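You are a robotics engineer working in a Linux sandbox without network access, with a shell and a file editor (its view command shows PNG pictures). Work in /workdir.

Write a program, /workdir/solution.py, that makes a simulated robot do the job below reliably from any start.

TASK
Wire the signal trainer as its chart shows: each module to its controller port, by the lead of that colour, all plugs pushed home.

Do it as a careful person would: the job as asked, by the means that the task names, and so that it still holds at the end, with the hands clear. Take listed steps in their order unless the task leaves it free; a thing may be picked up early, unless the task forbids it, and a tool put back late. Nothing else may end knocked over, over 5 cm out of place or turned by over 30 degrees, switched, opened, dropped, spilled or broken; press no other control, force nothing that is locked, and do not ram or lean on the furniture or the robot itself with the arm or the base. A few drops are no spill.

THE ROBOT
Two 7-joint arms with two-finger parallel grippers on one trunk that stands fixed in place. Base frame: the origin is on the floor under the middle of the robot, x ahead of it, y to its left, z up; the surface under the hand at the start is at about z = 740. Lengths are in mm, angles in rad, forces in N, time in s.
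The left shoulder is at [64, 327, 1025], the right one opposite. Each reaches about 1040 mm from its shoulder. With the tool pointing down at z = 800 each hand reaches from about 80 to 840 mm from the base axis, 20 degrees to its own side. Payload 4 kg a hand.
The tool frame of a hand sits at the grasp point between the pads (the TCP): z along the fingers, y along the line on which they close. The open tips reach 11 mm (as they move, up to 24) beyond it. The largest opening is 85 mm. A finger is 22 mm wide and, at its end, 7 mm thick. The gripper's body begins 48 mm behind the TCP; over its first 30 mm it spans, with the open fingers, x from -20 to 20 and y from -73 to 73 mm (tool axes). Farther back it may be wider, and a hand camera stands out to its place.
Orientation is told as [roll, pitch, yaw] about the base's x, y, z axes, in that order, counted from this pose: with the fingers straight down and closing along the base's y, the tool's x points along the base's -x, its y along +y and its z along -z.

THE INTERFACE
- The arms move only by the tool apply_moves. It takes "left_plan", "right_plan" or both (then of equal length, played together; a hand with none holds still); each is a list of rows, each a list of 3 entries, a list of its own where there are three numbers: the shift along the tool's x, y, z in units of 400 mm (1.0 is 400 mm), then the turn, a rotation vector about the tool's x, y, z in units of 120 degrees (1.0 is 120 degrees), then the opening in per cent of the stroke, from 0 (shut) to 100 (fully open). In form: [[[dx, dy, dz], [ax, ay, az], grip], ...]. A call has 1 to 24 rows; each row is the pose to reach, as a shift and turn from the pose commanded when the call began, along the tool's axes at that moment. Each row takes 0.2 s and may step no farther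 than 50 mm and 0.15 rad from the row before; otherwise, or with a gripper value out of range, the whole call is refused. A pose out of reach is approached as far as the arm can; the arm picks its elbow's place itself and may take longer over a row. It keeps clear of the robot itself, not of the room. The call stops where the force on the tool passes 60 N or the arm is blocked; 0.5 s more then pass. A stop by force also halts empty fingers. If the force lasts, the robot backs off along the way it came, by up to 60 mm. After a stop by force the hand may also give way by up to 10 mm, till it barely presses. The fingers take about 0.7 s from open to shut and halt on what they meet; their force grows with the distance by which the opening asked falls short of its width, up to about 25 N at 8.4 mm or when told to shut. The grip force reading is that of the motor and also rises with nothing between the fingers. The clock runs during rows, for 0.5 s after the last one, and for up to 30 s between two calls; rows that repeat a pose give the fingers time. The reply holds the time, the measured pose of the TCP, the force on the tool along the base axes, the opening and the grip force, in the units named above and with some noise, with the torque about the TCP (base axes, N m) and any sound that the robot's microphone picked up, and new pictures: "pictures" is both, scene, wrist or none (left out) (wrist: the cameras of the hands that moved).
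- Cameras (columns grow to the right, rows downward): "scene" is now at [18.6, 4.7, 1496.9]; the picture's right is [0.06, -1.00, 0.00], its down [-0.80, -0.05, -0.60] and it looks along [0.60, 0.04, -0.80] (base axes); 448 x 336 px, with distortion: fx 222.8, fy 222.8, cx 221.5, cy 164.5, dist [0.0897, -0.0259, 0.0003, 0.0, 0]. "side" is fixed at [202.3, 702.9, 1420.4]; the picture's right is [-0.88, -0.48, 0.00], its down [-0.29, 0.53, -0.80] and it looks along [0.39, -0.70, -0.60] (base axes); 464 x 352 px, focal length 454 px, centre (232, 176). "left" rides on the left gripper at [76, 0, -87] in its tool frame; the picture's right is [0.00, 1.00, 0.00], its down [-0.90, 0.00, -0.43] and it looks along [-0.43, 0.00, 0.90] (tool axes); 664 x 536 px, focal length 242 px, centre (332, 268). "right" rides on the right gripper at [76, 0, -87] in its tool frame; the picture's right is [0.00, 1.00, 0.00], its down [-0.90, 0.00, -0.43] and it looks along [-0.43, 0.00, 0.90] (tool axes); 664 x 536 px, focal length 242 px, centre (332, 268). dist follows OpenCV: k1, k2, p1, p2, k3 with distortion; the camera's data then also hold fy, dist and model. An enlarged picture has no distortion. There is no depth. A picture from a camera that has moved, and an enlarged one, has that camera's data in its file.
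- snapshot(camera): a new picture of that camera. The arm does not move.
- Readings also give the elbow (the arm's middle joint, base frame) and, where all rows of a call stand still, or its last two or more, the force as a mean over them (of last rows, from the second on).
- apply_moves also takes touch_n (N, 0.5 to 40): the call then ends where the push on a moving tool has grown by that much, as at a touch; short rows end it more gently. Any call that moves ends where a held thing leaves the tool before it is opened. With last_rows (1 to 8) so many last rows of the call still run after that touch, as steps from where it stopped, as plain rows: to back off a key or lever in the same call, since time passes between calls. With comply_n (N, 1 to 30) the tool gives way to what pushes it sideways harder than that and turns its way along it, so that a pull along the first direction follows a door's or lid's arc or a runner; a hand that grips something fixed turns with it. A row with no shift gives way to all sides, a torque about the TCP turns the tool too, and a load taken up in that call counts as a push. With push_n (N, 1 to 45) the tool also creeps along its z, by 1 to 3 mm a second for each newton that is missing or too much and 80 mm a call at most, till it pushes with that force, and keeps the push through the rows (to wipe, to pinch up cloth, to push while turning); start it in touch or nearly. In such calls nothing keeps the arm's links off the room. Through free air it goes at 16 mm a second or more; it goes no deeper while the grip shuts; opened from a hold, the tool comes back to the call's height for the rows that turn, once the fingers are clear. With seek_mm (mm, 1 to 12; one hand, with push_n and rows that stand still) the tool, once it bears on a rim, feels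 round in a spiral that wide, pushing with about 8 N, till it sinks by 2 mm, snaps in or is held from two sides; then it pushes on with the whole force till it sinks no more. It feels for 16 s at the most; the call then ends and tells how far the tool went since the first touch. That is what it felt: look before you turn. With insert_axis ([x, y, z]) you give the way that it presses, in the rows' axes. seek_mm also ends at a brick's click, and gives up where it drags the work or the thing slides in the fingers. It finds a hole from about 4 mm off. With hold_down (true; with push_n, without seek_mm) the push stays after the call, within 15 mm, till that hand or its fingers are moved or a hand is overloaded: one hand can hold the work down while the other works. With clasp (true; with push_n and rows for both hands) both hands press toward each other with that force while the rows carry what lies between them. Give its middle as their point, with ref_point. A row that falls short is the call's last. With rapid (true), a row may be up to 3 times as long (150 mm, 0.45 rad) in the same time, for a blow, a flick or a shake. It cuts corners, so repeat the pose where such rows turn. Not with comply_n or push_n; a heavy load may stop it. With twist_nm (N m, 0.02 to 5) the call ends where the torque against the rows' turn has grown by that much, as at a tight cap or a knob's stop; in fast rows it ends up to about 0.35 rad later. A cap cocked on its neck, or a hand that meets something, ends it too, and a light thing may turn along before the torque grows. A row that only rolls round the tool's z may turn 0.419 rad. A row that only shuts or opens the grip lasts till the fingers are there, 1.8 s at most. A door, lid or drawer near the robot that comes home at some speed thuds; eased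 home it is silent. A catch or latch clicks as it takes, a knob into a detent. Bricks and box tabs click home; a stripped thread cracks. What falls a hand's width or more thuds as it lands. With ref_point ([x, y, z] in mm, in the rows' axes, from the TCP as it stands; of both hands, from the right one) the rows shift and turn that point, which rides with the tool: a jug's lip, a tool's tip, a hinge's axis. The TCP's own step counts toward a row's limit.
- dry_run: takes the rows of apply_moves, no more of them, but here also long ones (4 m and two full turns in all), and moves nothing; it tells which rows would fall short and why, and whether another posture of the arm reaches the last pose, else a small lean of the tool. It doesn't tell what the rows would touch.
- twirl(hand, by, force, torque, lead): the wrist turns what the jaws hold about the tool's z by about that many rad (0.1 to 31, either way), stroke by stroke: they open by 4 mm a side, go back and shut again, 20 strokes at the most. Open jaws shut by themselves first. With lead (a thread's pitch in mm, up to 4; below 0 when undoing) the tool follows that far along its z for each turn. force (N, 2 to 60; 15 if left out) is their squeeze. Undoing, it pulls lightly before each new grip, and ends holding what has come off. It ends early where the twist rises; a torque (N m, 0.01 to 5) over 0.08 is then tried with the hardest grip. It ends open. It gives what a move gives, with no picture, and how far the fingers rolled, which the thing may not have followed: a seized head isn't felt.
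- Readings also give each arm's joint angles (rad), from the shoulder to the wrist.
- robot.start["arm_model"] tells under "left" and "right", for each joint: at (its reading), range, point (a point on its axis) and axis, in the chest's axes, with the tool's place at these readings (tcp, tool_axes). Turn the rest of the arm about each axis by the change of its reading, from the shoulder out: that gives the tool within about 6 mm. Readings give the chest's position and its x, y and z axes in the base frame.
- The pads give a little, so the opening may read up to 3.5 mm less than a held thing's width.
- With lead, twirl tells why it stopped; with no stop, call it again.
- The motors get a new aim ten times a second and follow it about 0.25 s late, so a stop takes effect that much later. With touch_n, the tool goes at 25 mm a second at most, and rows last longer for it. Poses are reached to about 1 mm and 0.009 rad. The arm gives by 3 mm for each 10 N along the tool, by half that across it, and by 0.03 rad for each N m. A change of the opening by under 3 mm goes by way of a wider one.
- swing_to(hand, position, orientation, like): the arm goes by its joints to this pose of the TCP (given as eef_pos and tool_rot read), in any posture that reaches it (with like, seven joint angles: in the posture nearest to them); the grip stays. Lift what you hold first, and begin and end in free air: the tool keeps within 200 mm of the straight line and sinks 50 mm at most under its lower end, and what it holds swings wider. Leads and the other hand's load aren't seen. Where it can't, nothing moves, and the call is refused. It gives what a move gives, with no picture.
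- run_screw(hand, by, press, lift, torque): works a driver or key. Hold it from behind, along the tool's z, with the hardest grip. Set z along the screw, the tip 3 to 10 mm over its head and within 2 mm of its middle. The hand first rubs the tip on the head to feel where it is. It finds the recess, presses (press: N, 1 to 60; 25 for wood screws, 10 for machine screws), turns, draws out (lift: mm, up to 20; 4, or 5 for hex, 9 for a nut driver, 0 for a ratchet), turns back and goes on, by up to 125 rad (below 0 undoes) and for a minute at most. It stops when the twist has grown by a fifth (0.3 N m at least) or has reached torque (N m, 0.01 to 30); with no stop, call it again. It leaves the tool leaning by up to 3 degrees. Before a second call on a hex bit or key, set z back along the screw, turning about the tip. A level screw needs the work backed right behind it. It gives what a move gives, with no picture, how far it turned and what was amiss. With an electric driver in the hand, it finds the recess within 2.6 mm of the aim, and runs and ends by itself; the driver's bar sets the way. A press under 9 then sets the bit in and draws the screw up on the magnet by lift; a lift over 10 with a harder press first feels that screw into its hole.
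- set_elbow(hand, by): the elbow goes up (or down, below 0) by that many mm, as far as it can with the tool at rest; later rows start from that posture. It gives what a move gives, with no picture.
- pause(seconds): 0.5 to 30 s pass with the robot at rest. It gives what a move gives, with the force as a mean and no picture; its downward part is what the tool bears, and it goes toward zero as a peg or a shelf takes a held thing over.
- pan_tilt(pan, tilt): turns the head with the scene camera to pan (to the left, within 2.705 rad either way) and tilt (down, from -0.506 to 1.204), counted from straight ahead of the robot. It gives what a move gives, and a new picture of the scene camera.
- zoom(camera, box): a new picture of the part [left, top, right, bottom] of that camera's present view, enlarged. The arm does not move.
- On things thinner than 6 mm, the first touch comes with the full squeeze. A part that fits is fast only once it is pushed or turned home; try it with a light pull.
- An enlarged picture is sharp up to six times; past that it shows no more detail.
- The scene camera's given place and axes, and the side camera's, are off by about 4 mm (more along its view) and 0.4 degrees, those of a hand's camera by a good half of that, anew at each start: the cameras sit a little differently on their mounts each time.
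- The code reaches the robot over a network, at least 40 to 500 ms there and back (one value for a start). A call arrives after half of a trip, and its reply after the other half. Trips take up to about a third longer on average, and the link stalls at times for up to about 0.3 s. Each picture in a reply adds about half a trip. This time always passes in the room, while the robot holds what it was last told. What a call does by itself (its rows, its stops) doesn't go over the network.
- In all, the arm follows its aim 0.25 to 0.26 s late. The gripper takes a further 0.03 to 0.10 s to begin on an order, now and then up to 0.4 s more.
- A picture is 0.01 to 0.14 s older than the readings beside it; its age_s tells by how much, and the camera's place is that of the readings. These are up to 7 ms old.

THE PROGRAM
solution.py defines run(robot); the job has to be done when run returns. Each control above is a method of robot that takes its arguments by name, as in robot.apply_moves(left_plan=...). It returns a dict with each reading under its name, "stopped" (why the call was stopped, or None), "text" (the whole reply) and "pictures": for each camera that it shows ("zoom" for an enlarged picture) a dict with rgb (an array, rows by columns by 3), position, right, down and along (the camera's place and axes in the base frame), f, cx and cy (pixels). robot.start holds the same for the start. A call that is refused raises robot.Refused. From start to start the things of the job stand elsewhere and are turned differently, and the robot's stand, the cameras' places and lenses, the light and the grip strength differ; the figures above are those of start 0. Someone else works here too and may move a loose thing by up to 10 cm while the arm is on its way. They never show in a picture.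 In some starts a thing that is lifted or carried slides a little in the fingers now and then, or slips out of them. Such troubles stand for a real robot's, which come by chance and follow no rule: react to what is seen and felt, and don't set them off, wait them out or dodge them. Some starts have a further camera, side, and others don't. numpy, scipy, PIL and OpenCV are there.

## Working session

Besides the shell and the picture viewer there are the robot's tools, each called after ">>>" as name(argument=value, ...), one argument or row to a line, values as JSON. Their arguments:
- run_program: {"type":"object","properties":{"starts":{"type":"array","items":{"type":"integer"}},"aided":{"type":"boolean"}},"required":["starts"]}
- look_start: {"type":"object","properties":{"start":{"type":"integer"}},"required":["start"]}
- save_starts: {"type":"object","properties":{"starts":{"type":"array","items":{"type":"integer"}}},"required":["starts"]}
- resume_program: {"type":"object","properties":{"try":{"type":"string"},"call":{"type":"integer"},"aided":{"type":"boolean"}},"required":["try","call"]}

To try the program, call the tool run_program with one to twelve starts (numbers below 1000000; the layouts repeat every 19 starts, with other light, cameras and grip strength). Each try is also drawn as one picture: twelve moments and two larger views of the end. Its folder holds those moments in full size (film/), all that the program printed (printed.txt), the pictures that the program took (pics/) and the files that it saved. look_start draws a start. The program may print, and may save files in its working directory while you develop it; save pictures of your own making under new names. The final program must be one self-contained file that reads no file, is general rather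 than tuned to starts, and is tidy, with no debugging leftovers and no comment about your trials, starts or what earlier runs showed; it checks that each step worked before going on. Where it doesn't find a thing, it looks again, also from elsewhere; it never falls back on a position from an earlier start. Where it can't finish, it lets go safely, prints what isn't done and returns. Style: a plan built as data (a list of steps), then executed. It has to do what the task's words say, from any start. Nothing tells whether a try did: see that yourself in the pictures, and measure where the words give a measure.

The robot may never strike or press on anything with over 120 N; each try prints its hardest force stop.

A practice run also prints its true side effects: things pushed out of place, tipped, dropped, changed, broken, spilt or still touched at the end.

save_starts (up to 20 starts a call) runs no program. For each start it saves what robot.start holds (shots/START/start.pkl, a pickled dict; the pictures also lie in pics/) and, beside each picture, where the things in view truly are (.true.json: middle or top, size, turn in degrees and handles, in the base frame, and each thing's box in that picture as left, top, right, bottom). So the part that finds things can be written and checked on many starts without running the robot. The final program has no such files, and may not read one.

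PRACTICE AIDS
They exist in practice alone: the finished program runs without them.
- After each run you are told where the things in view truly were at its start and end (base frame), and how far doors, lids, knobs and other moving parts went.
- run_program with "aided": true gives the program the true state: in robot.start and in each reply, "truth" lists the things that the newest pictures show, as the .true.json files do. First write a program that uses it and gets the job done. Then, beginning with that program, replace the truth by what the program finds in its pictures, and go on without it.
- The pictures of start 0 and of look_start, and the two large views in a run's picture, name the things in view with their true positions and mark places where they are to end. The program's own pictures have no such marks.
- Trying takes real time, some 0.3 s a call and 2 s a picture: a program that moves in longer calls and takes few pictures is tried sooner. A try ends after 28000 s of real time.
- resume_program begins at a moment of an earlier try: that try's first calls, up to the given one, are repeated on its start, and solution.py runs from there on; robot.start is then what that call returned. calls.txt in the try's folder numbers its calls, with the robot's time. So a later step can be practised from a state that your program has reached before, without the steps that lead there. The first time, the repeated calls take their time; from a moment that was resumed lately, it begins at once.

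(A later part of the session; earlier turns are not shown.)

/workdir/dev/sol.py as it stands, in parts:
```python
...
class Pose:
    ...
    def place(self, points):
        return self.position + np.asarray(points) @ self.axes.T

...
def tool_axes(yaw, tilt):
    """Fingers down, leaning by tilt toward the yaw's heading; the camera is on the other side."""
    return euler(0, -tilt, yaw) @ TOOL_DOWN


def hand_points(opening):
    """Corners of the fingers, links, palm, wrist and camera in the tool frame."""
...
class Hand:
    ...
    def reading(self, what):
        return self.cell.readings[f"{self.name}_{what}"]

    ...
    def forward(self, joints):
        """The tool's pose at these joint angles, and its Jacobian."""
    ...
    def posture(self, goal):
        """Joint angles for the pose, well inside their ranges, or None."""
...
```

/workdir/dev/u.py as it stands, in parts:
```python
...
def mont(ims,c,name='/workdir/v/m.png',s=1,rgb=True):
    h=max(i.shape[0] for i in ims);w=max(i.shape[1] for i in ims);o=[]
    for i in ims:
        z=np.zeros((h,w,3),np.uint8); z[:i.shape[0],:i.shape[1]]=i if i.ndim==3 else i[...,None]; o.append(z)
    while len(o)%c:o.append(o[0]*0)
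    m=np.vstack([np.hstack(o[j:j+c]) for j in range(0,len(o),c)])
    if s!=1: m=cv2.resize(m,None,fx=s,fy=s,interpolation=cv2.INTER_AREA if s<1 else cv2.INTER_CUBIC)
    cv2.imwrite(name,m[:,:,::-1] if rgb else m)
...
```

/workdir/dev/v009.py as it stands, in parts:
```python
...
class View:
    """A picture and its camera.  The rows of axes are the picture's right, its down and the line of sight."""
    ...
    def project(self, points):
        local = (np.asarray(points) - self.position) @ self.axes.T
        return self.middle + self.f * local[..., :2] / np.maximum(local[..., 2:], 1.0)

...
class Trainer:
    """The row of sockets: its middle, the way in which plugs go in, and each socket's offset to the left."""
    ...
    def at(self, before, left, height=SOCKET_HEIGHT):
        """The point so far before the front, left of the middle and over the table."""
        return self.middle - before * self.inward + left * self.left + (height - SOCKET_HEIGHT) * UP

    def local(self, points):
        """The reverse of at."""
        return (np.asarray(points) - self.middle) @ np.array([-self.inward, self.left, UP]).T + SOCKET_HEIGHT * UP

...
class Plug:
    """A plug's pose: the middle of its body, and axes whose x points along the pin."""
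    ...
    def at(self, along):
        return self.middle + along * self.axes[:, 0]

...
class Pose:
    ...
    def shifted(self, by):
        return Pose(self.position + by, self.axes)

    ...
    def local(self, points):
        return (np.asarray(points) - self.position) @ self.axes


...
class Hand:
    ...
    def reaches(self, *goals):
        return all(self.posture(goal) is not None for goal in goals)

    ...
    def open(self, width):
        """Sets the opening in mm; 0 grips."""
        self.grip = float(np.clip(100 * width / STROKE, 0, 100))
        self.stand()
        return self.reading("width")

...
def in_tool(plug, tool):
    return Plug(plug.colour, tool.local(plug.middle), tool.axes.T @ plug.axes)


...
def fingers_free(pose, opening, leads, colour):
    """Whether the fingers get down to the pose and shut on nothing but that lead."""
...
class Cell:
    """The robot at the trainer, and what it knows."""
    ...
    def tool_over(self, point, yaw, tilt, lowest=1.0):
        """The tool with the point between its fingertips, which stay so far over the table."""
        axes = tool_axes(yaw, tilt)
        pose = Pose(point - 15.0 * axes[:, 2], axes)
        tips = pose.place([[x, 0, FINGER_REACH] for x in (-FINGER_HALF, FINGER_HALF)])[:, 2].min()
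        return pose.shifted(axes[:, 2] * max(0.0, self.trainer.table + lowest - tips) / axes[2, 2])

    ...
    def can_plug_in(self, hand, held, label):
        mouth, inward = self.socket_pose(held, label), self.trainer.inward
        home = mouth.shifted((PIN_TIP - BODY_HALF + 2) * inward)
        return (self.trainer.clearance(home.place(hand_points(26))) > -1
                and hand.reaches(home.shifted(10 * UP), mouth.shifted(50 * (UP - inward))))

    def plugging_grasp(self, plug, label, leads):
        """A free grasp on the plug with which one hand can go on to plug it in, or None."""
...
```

View /workdir/v/m.png

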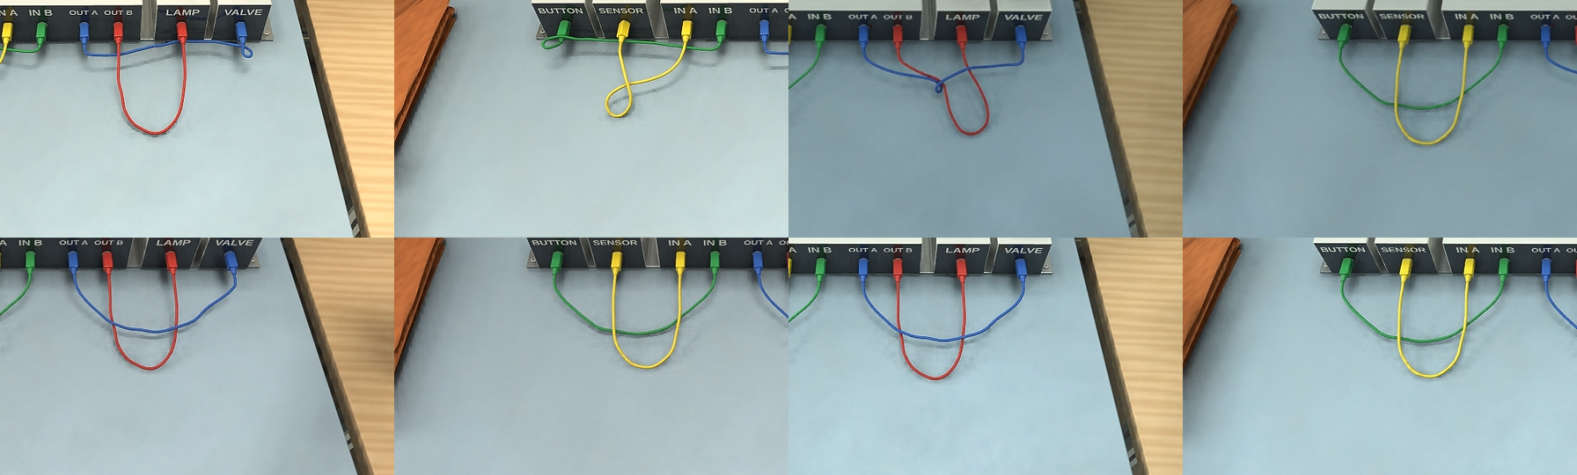

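```bash
cd /workdir && cat > dev/ins.py <<'E'
import re,sys,numpy as np
np.set_printoptions(precision=1,suppress=True,floatmode='fixed',sign='+')
A=lambda s:np.array(s.split(),float)
for d in sys.argv[1:]:
    log=open(d+'/log.txt').read()
    m=re.search(r'middle=array\(\[([^\]]*)\]',log); print(d,m and m.group(1))
    for blk in log.split('=====')[1:]:
        h=re.search(r'# held \[(.*?)\] \[(.*?)\] tip shift \[(.*?)\] ([\d.]+) ring (None|\[.*?\])(?:\n  # truth err \[(.*?)\] \[(.*?)\] yaw (\S+) tilt (\S+) (\S+))?',blk)
        e=re.search(r'# entered \[(.*?)\] \[(.*?)\]',blk); a=re.search(r'# aim \[(.*?)\]',blk)
        if not h: continue
        g=re.search(r'# grasp (\w)\w+ (.*)',blk); w=re.search(r'gripped (\S+)',blk); p=re.findall(r'# pushed \[(.*?)\] \[(.*?)\]',blk)
        print(' ',re.search(r"colour='(.)",blk).group(1),g.group(1),w.group(1),'shift',A(h.group(3)),h.group(4),'ring',A(h.group(5)[1:-1])[1:] if h.group(5)!='None' else None,
              *(('guess-true',A(h.group(7)),'tilt',h.group(9),h.group(10)) if h.group(7) else ()),*(('aim',A(a.group(1))[1:],'ent',A(e.group(1)),A(e.group(2))) if e else ()),'SEEK' if 'sought' in blk else '',*(('end',A(p[-1][0])) if p else ()))
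E
./py dev/ins.py runs/009_*
```

```text
runs/009_start0 649.89,  71.11, 784.55
  g l 12.7 shift [+0.2 +0.6 -1.0] 1.0 ring [-0.2 +0.1] guess-true [+1.2 +0.3 -0.2] tilt 90 2.5 aim [-0.8 -0.6] ent [+4.2 -0.2 +0.4] [-0.6 +0.1 +0.8]  end [+15.8  -0.4  +0.4]
  g l 13.6 shift [+0.5 +0.9 +1.7] 0.79 ring [-0.0 +0.1] guess-true [-1.1 -0.1 -0.4] tilt 91 -6.7 aim [+0.4 -0.0] ent [+3.1 +0.1 -0.1] [-2.1 +1.6 -1.7]  end [+13.8  +0.0  +0.1]
  b l 12.7 shift [-1.1 +0.8 -0.3] 1.0 ring [+0.1 +0.2] guess-true [+0.7 +0.3 -0.1] tilt 89 1.5 aim [+0.3 -0.4] ent [+2.1 -0.2 -0.6] [-5.8 +1.6 +2.6]  end [+14.7  -0.3  +0.3]
  b r 12.7 shift [+2.4 +1.1 -0.1] 0.88 ring [-0.3 -0.4] guess-true [+2.0 -0.3 +0.6] tilt 91 0.1 aim [+0.3 +0.2] ent [+3.3 -0.9 +0.7] [-1.2 +1.6 +0.3]  end [+16.4  -0.2  +1.0]
  y r 12.8 shift [+0.5 +0.8 +0.2] 0.99 ring [+0.1 -0.6] guess-true [+0.2 +0.1 +0.1] tilt 89 1.0 aim [+0.3 +0.4] ent [+3.5 -0.1 +0.8] [-2.1 +0.2 +0.5]  end [+14.4  -0.0  +0.7]
  y l 15.7 shift [+0.7 +2.6 +5.8] 0.62 ring [-0.2 +0.2] guess-true [+0.4 -0.2 -1.1] tilt 91 -13.1 aim [+0.1 +0.3] ent [+2.9 +1.3 -0.9] [-3.1 +1.4 +0.9]  end [+15.5  +2.0  -0.7]
  r l 12.8 shift [+0.3 +0.7 -0.7] 1.0 ring [+0.0 -0.1] guess-true [+0.2 +0.7 -0.6] tilt 89 1.7 aim [-0.1 -0.1] ent [+2.0 +0.5 +0.2] [-2.7 +0.4 +1.4]  end [+14.8  -0.1  +1.0]
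  r r 12.9 shift [-1.6 +0.5 +1.4] 1.0 ring [-0.5 -0.4] guess-true [-1.9 +0.4 +1.1] tilt 88 0.3 aim [+0.4 +0.5] ent [-0.1 -0.1 +0.8] [-9.9 -1.1 +4.7] SEEK end [+12.9  -0.1  +3.0]
runs/009_start1 499.77,  69.2 , 784.42
  r l 12.6 shift [-0.6 -0.2 -0.9] 1.0 ring [+0.2 +0.4] guess-true [+0.0 +0.0 -0.5] tilt 90 2.8 aim [-0.7 -0.2] ent [+4.0 +0.4 +0.4] [-2.5 +1.3 +2.0]  end [+14.6  +0.3  +0.3]
  r r 13.1 shift [-0.3 -0.7 -0.2] 1.0 ring [+0.1 +0.3] guess-true [+0.0 +0.6 +1.3] tilt 90 2.6 aim [+0.1 -1.5] ent [+1.1 +0.5 +0.3] [-5.6 -1.3 +1.7] SEEK end [+14.3  -0.2  +2.4]
  g l 12.5 shift [-0.9 -0.7 -0.5] 1.0 ring [+0.1 +0.4] guess-true [-0.3 +0.2 -0.0] tilt 90 1.9 aim [+1.4 -0.2] ent [+2.9 +0.1 +0.8] [-1.3 +2.3 +0.6]  end [+14.0  -0.0  +1.0]
  g l 13.4 shift [-0.4 -0.7 -2.5] 0.99 ring [-0.2 -0.1] guess-true [-0.1 +0.3 -0.2] tilt 90 5.9 aim [-0.2 +0.0] ent [+3.1 +0.2 +0.0] [-1.1 +1.1 -0.4]  end [+14.7  +0.2  +0.1]
  b l 13.2 shift [-0.7 -0.6 -0.3] 1.0 ring [+0.2 +0.2] guess-true [-0.1 -0.4 +0.6] tilt 90 2.8 aim [-0.6 -0.8] ent [+1.1 +0.1 +0.1] [-5.7 +0.8 +1.7] SEEK end [+14.3  +0.2  +1.8]
  b l 13.3 shift [+0.4 -0.7 -0.5] 1.0 ring [+0.6 +0.5] guess-true [+0.7 -0.2 +0.2] tilt 90 1.9 aim [-0.0 +0.3] ent [+1.6 -0.3 +0.1] [-4.4 +1.1 +1.4] SEEK end [+15.2  +0.1  +2.5]
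  y r 13.0 shift [+0.1 -0.1 -1.2] 0.94 ring [-0.2 +0.3] guess-true [+0.3 -0.3 -0.5] tilt 90 2.6 aim [+0.2 +0.2] ent [+1.9 +0.1 +0.3] [-1.0 +0.6 +0.0] SEEK end [+15.4  +1.2  +1.5]
  y l 13.4 shift [+0.3 -0.8 -0.6] 0.98 ring [-0.2 +0.3] guess-true [+0.3 -0.6 +0.2] tilt 91 2.3 aim [-0.4 -0.1] ent [+4.6 -0.1 +0.4] [-2.2 +0.9 +1.4]  end [+14.7  +0.2  +0.9]
runs/009_start14 549.19, -30.44, 783.96
  g r 13.3 shift [-0.2 -0.3 +0.2] 1.0 ring [-0.0 -0.3] guess-true [-0.6 -0.7 +0.1] tilt 89 1.5 aim [+0.2 +0.0] ent [+3.2 +0.6 +0.8] [-2.2 +1.5 +1.7]  end [+13.8  +0.7  +0.9]
  g l 13.1 shift [+0.3 -0.4 -0.9] 0.91 ring [-0.2 -0.2] guess-true [-0.3 -0.5 +0.5] tilt 91 3.9 aim [-0.2 +0.2] ent [+3.2 +0.7 +1.1] [-1.9 +0.4 +0.7]  end [+13.9  +0.4  +1.7]
  r r 13.0 shift [-0.5 -0.9 +1.7] 1.0 ring [-0.2 -0.4] guess-true [-0.8 +0.3 +0.2] tilt 88 0.5 aim [-0.0 -0.0] ent [+1.0 +0.3 +0.9] [-7.7 -2.1 +4.2] SEEK end [+14.5  -0.5  +3.4]
  r r 13.1 shift [+1.0 -1.3 -0.3] 1.0 ring [-0.5 -0.1] guess-true [+0.7 +0.6 +0.9] tilt 91 4.0 aim [-0.8 -0.6] ent [+2.9 +0.8 +0.5] [-3.2 -0.8 +0.8]  end [+15.4  +0.2  +1.6]
  b l 13.2 shift [-0.9 -0.9 -0.5] 0.99 ring [-0.2 +0.4] guess-true [-0.5 -0.4 -0.9] tilt 90 2.4 aim [+0.7 -0.2] ent [+1.7 -0.6 +0.1] [-4.3 +1.9 +2.6] SEEK end [+14.7  +0.7  +1.6]
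  b r 13.2 shift [+0.5 -0.9 -0.3] 0.98 ring [-1.1 -0.2] guess-true [+0.3 -0.2 -1.4] tilt 88 1.2 aim [-0.8 -0.5] ent [+3.4 +0.1 +0.9] [-0.1 +0.7 +0.5]  end [+15.7  +0.1  +0.7]
  y r 13.2 shift [-0.7 -0.9 -0.1] 1.0 ring [-0.2 -0.8] guess-true [-1.9 +0.3 -0.8] tilt 90 1.4 aim [-0.7 +0.2] ent [+2.6 +0.0 +0.8] [-2.5 +1.6 +1.7]  end [+13.3  +0.2  +0.9]
  y l 13.1 shift [-0.1 -1.0 -0.7] 1.0 ring [-0.3 -0.1] guess-true [-0.7 +0.1 +0.1] tilt 91 2.3 aim [-0.1 -0.6] ent [+4.5 -0.3 +0.4] [-3.2 +1.8 +1.0]  end [+14.5  -0.4  +0.8]
runs/009_start5 499.73,  70.92, 785.32
  r r 13.0 shift [+0.2 +1.3 +1.4] 0.96 ring [+0.1 -0.4] guess-true [+0.7 +0.4 +1.3] tilt 88 0.6 aim [+0.6 +0.0] ent [+1.9 +0.3 +0.5] [-4.0 +0.2 +2.1] SEEK end [+15.3  +0.3  +3.0]
  r r 13.2 shift [-2.1 +0.6 -1.6] 0.99 ring [-0.2 -0.3] guess-true [-2.3 +0.6 +0.8] tilt 93 5.7 aim [+0.3 +0.3] ent [+2.9 -0.2 -0.6] [-3.2 -0.4 +0.3]  end [+12.6  -0.5  +0.1]
  g l 13.2 shift [-0.6 +1.1 -0.7] 0.98 ring [+0.1 +0.2] guess-true [-0.3 -0.0 +1.0] tilt 90 2.4 aim [-0.0 -0.1] ent [+3.1 +0.5 +0.8] [-1.8 -1.6 +1.3]  end [+14.1  +0.3  +1.0]
  g l 13.4 shift [+0.0 +1.0 -1.1] 0.99 ring [+0.0 -0.2] guess-true [+0.3 -0.3 +1.2] tilt 91 3.9 aim [-0.5 +0.3] ent [+1.6 -0.0 +0.1] [-5.6 +0.1 +2.4] SEEK end [+14.8  +0.1  +1.8]
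  b l 13.1 shift [-1.4 +0.9 -2.3] 1.0 ring [-0.2 +0.4] guess-true [+0.2 -0.1 -0.7] tilt 92 5.2 aim [+0.1 +0.0] ent [+2.1 -0.5 -0.2] [-2.7 +0.5 -0.8]  end [+14.9  +0.1  -0.9]
  b r 13.2 shift [-1.3 +0.8 +0.7] 1.0 ring [-0.3 -0.2] guess-true [-2.0 +0.5 +1.2] tilt 89 0.9 aim [+0.3 -0.0] ent [+0.2 -0.1 +1.0] [-10.1  -0.6  +4.9] SEEK end [+13.1  -0.2  +2.5]
  y r 12.9 shift [-0.6 +1.2 -0.6] 1.0 ring [+0.2 -0.6] guess-true [-0.6 +0.1 +0.4] tilt 90 2.4 aim [+0.5 +0.0] ent [+2.4 +0.4 +0.3] [-3.8 +0.2 +1.4]  end [+13.5  +0.3  +0.6]
  y l 12.9 shift [-0.0 +1.1 -2.2] 1.0 ring [+0.2 +0.1] guess-true [-0.1 -0.2 +1.9] tilt 94 5.6 aim [-0.2 -0.1] ent [+3.5 +0.2 -0.1] [-2.0 -0.3 +1.0]  end [+14.1  +0.1  +0.8]
```

```bash
cd /workdir && cat > dev/close.py <<'E'
from u import *
import sys,sol as S
def load(n):
    ps,g,p,leads,T=pickle.load(open(n,'rb'))
    return [S.View(x) for x in ps],S.Plug(**g),p and S.Plug(**p),leads,S.Trainer(**T)
if __name__=='__main__':
    ims=[]
    for n in sys.argv[1:]:
        vs,g,p,leads,T=load(n)
        im=vs[2].rgb.copy()
        for k,v in leads.items():
            for q,px in zip(v,vs[2].project(v)):
                z=int(np.clip((q[2]-740)*5,0,255)); cv2.circle(im,tuple(px.astype(int).tolist()),1,(z,0,255-z) if z>20 else (255,255,255),-1)
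        if p:
            a,b=vs[2].project([p.at(-14),p.at(28)]).astype(int).tolist(); cv2.line(im,a,b,(0,255,255),1)
        cv2.putText(im,n[5:],(5,20),0,.7,(255,255,255),2); ims.append(im)
    mont(ims,4,s=.6)
E
grep -B6 "set aside" runs/009_start14/log.txt | cut -c1-200; grep -A3 "set aside" runs/009_start14/log.txt | cut -c1-100;  grep "# survey" runs/009_start{1,5,14}/log.txt | cut -c1-150 | grep "\[([-0-9, ]*)\]"; ./py dev/close.py runs/009_start0/close0{2,3,4}.pkl runs/009_start0/close10.pkl runs/009_start14/close0{6,7}.pkl runs/009_start1/close0{6,8}.pkl
```

```text
  # split swing [ 74.  39.  53.  68.  81.  93. 103. 112. 140. 170. 183.]
  # survey {'yellow': [(48, -302, 12), (70, -214, 12)], 'blue': [(183, -183, -72)]} seated ['IN B', 'BUTTON', 'OUT B', 'LAMP', 'OUT A']
  # measured [ 365.69 -212.04  747.82] [  6.5  -1.9 -73.7] [1.0, 1.0, 0.83]
  # truth err [-1.74 -0.96 -0.11] None yaw 0.3 tilt 90 1.9
  # saved 6 {'red': 179, 'yellow': 256, 'green': 0, 'blue': 50}
  # rest [ 115.   -275.      6.35] -0.09559088574269803 32.14031735997639
  # set aside right 12.7 23.7 [ 1.19 -4.64 18.35]
  # set aside right 12.7 23.7 [ 1.19 -4.64 18.35]
    ### 517.9 apply_moves ["stopped in row 9 (right hand): the force on the tool changed by as much 
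  # touched [-0.58  1.3   0.34]
  # gripped 13.2 [-0.78  1.2   0.64] [-0.23  0.1   0.72]
runs/009_start1/log.txt:  # survey {'red': [(47, -127, 0)], 'yellow': [(55, -171, -24), (96, -252, -30)], 'green': [(132, 123, 6), (133, 31, 0)], 'blu
runs/009_start1/log.txt:  # survey {'yellow': [(96, -252, -30), (55, -171, -24)], 'green': [(126, 134, 42)], 'blue': [(136, 205, -24), (98, 286, -24)]
runs/009_start1/log.txt:  # survey {'yellow': [(55, -171, -24), (96, -252, -30)], 'blue': [(139, 38, 120)]} seated ['OUT B', 'LAMP', 'IN B', 'BUTTON',
runs/009_start1/log.txt:  # survey {'yellow': [(153, 184, 54)]} seated ['OUT B', 'LAMP', 'IN B', 'BUTTON', 'OUT A', 'VALVE', 'IN A']
runs/009_start5/log.txt:  # survey {'red': [(129, -166, -48)], 'yellow': [(58, -347, -6), (55, -257, -6)], 'green': [(79, 112, 6), (72, 23, 6)], 'blue
runs/009_start5/log.txt:  # survey {'yellow': [(58, -347, -6), (55, -257, -6)], 'green': [(77, 115, 12)], 'blue': [(46, 210, 30), (89, 289, 30)]} seat
runs/009_start5/log.txt:  # survey {'yellow': [(58, -347, -6), (55, -257, -6)], 'blue': [(185, -197, -78)]} seated ['OUT B', 'LAMP', 'IN B', 'BUTTON',
runs/009_start5/log.txt:  # survey {'yellow': [(146, 178, 48)]} seated ['OUT B', 'LAMP', 'IN B', 'BUTTON', 'OUT A', 'VALVE', 'IN A']
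runs/009_start14/log.txt:  # survey {'red': [(110, -68, -24), (145, -151, -24)], 'yellow': [(49, -302, 12), (70, -214, 12)], 'green': [(63, 102, 0)], 
runs/009_start14/log.txt:  # survey {'red': [(137, -175, -48)], 'yellow': [(48, -302, 12), (70, -214, 12)], 'blue': [(57, 342, -6), (77, 255, 0)]} sea
runs/009_start14/log.txt:  # survey {'yellow': [(48, -302, 12), (70, -214, 12)], 'blue': [(183, -183, -72)]} seated ['IN B', 'BUTTON', 'OUT B', 'LAMP'
runs/009_start14/log.txt:  # survey {'yellow': [(68, -214, 12), (48, -302, 12)], 'blue': [(115, -275, -42)]} seated ['IN B', 'BUTTON', 'OUT B', 'LAMP'
runs/009_start14/log.txt:  # survey {'yellow': [(154, 185, 54)]} seated ['IN B', 'BUTTON', 'OUT B', 'LAMP', 'OUT A', 'VALVE', 'IN A']
```

View /workdir/v/m.png

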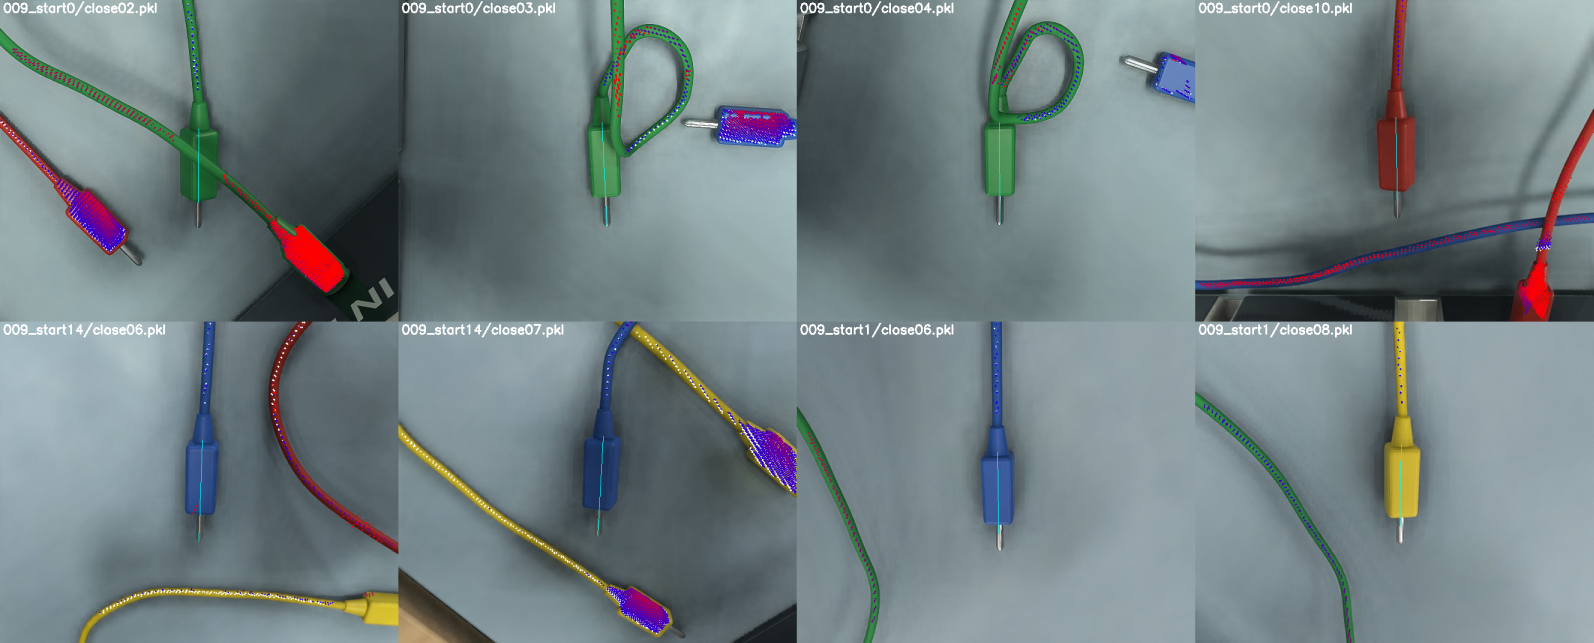

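```bash
cd /workdir && cat > dev/t8.py <<'E'
from close import *
class Rb: pass
r=Rb(); r.start=pickle.load(open('/workdir/shots/14/start.pkl','rb')); cell=S.Cell(r)
vs,g,p,leads,T=load('runs/009_start14/close06.pkl'); cell.trainer=T
for tilt in (0.2,0.1,0.35,0.03):
    pose=cell.tool_over(p.at(-4),p.yaw,tilt+p.pitch)
    print(tilt,[(h.name,h.reaches(pose),h.reaches(pose.shifted(30*S.UP)),cell.can_plug_in(h,S.in_tool(p,pose),'VALVE')) for h in cell.hands],S.fingers_free(pose,24,leads,'blue'),S.fingers_free(pose,18,leads,'blue'),pose.local(p.at(-4)))
for c,v in leads.items():
    l=pose.local(v); m=(abs(l[:,0])<14)&(abs(l[:,1])<23); print(c,l[m].round(1))
print(cell.plugging_grasp(p,'VALVE',leads))
E
./py dev/t8.py; rm -f log.txt
```

```text
0.2 [('left', True, True, False), ('right', True, True, True)] False False [ 0.   -0.   18.67]
0.1 [('left', True, True, False), ('right', True, True, True)] False False [ 0.   -0.   17.68]
0.35 [('left', True, True, False), ('right', True, True, True)] False False [ 0.  -0.  20.1]
0.03 [('left', True, True, False), ('right', True, True, True)] False False [ 0.    0.   16.95]
red []
yellow [[  3.5  -3.7 -60.5]
 [  4.9  -3.2 -62.1]
 [  6.2  -2.8 -63.7]]
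green []
blue []
None
```

```bash
cd /workdir && grep "eased\|pushed" runs/009_start14/log.txt | cut -c1-70 | head -26; cat > dev/t9.py <<'E'
from u import *
import sol as S
class Rb: pass
for i in range(19):
    r=Rb(); r.start=pickle.load(open(f'/workdir/shots/{i}/start.pkl','rb')); cell=S.Cell(r)
    out=[]
    for h in cell.hands:
        g=S.Pose(np.array([350.0, h.side * 520.0, 1050.0]), S.tool_axes(h.side * 0.8, 0)); j=h.posture(g)
        P=[h.forward(q)[0].place(S.hand_points(85)) for q in np.linspace(h.reading('joint angles'),j,21)]
        out.append((h.pose.position.round().tolist(),round(P[0][:,0].max()),round(max(p[:,0].max() for p in P)),round(min(p[:,2].min() for p in P))))
    print(i,*out)
E
./py dev/t9.py; head -5 runs/009_start1/calls.txt | cut -c1-200; grep -c "split swing" runs/009_start*/log.txt;  grep -h "split swing" runs/009_start1/log.txt | tail -22
```

```text
  # pushed [7.67 0.39 1.11] [-5.31  0.69  2.55] []
  # pushed [12.47  0.49  1.11] [-8.13 -0.32  3.31] ['heard: snap']
  # pushed [13.67  0.59  0.91] [-9.09 -0.67  4.04] ['heard: snap']
  # pushed [13.77  0.59  0.91] [-12.09  -1.11   5.24] ['heard: snap']
  # pushed [13.77  0.69  0.91] [-14.58  -2.26   6.98] ['heard: snap']
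  # pushed [13.77  0.69  0.91] [-14.56  -2.62   7.1 ] ['heard: snap']
  # pushed [13.77  0.69  0.91] [-14.89  -2.5    7.05] ['heard: snap']
  # pushed [13.77  0.69  0.91] [-15.61  -2.31   5.88] ['heard: snap']
  # eased [13.77  0.59  0.81] [-12.28  -0.35   5.04] ['heard: snap']
  # eased [13.77  0.59  0.81] [-8.66 -0.24  2.01] ['heard: snap']
  # eased [13.67  0.49  0.71] [-5.09  1.74  0.89] ['heard: snap']
  # eased [13.67  0.49  0.71] [-3.24  0.9   0.87] ['heard: snap']
  # eased [13.67  0.49  0.71] [-3.33  1.12  0.9 ] ['heard: snap']
  # eased [13.67  0.49  0.71] [-1.41  2.15 -1.64] ['heard: snap']
  # pushed [7.68 0.49 0.99] [-5.29  0.27  3.99] []
  # pushed [11.98  0.59  1.29] [-8.12  0.24  3.79] []
  # pushed [13.78  0.39  1.59] [-11.24   1.05   4.8 ] ['heard: snap']
  # pushed [13.78  0.39  1.59] [-13.09   1.14   6.05] ['heard: snap']
  # pushed [13.88  0.39  1.69] [-14.87   0.86   6.09] ['heard: snap']
  # pushed [13.88  0.39  1.69] [-14.67   0.92   6.35] ['heard: snap']
  # pushed [13.88  0.39  1.69] [-16.1    0.82   7.21] ['heard: snap']
  # eased [13.88  0.39  1.59] [-10.41   0.69   3.3 ] ['heard: snap']
  # eased [13.78  0.39  1.59] [-6.26  0.48 -0.45] ['heard: snap']
  # eased [13.78  0.39  1.59] [-4.57  0.38 -1.09] ['heard: snap']
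  # eased [13.68  0.39  1.49] [-2.76  0.27  0.56] ['heard: snap']
  # eased [13.68  0.39  1.49] [-2.65  0.47 -1.93] ['heard: snap']
0 ([380.0, 260.0, 1119.0], 426, 446, 1026) ([441.0, -128.0, 1100.0], 488, 518, 1026)
1 ([502.0, 376.0, 1060.0], 548, 567, 976) ([440.0, -135.0, 1084.0], 486, 515, 1026)
2 ([453.0, 80.0, 1124.0], 499, 543, 1026) ([449.0, -306.0, 1043.0], 495, 497, 1013)
3 ([458.0, 292.0, 1051.0], 504, 541, 972) ([440.0, -132.0, 1066.0], 487, 515, 1026)
4 ([466.0, 279.0, 1088.0], 512, 512, 1026) ([421.0, -185.0, 1120.0], 467, 492, 1026)
5 ([503.0, 364.0, 1057.0], 549, 566, 986) ([374.0, -43.0, 1023.0], 419, 509, 999)
6 ([424.0, 178.0, 1093.0], 470, 494, 1026) ([429.0, -164.0, 1078.0], 476, 501, 1026)
7 ([446.0, 114.0, 1114.0], 492, 526, 1026) ([412.0, -205.0, 1083.0], 457, 481, 1026)
8 ([417.0, 194.0, 1076.0], 463, 488, 1026) ([514.0, -175.0, 1037.0], 561, 564, 1013)
9 ([532.0, 333.0, 1020.0], 577, 577, 996) ([437.0, -144.0, 1109.0], 483, 512, 1026)
10 ([450.0, 304.0, 1080.0], 496, 496, 1026) ([455.0, -68.0, 1058.0], 501, 544, 1026)
11 ([382.0, 257.0, 1120.0], 428, 447, 1026) ([452.0, -83.0, 1126.0], 498, 541, 1026)
12 ([466.0, 419.0, 1034.0], 512, 525, 993) ([374.0, -35.0, 1104.0], 420, 517, 1026)
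13 ([486.0, 362.0, 1065.0], 532, 555, 983) ([451.0, -92.0, 1030.0], 497, 532, 1006)
14 ([523.0, 148.0, 1027.0], 569, 575, 1003) ([404.0, -220.0, 1121.0], 449, 476, 1026)
15 ([416.0, 196.0, 1126.0], 462, 488, 1026) ([423.0, -181.0, 1119.0], 469, 496, 1026)
16 ([429.0, 165.0, 1088.0], 475, 501, 1026) ([416.0, -196.0, 1084.0], 462, 486, 1026)
17 ([440.0, 135.0, 1087.0], 486, 516, 1026) ([413.0, -203.0, 1113.0], 459, 484, 1026)
18 ([440.0, 134.0, 1078.0], 485, 514, 1026) ([467.0, -278.0, 1034.0], 513, 514, 1010)
1 16.3 s swing_to
2 21.2 s swing_to
3 22.8 s pan_tilt
4 23.5 s zoom
5 24.2 s zoom
runs/009_start0/log.txt:13
runs/009_start1/log.txt:20
runs/009_start14/log.txt:15
runs/009_start5/log.txt:21
  # split swing [128. 121. 108.  95.  79.  60.  40.  26.  23.  34.  57.]
  # split swing [28. 17.  8.  5.  6.  7.  6.  6.  9. 19. 32.]
  # split swing [30. 28. 26. 24. 21. 18. 15. 16. 20. 25. 32.]
  # split swing [ 62.  21.   3.  -2.   8.  20.  35.  53.  81. 103. 128.]
  # split swing [62. 48. 42. 44. 52. 57. 62. 66. 72. 82. 93.]
  # split swing [216. 190. 166. 140. 104.  69.  33.   6.   9.  19.  57.]
  # split swing [29. 19. 11.  7.  8.  8.  8.  7. 11. 20. 32.]
  # split swing [29. 28. 27. 27. 26. 26. 26. 27. 27. 28. 29.]
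  # split swing [30. 28. 25. 23. 20. 18. 17. 19. 22. 26. 32.]
  # split swing [32. 29. 28. 28. 30. 33. 38. 42. 46. 55. 62.]
  # split swing [ 62.  16.  -9.  -2.  13.  30.  73. 116. 160. 194. 221.]
  # split swing [130. 114.  99.  84.  69.  54.  41.  27.  31.  50.  54.]
  # split swing [ 76.  39.  45.  57.  70.  74.  87. 103. 112. 121. 130.]
  # split swing [221. 192. 156. 131.  90.  60.  44.  28.  20.  44.  56.]
  # split swing [ 76.  56.  42.  53.  61.  72. 107. 141. 160. 193. 221.]
  # split swing [ 77.  55.  41.  48.  57.  67.  78.  90. 103. 116. 130.]
  # split swing [ 75.  45.  43.  51.  63.  74.  86.  97. 107. 118. 130.]
  # split swing [ 75.  42.  40.  10.  -1.   5.  26.  58. 108. 132. 130.]
  # split swing [221. 194. 166. 132. 112.  73.  50.  41.  47.  53.  58.]
  # split swing [ 75.  38.  52.  26.  17.  34.  92. 122. 162. 188. 221.]
```

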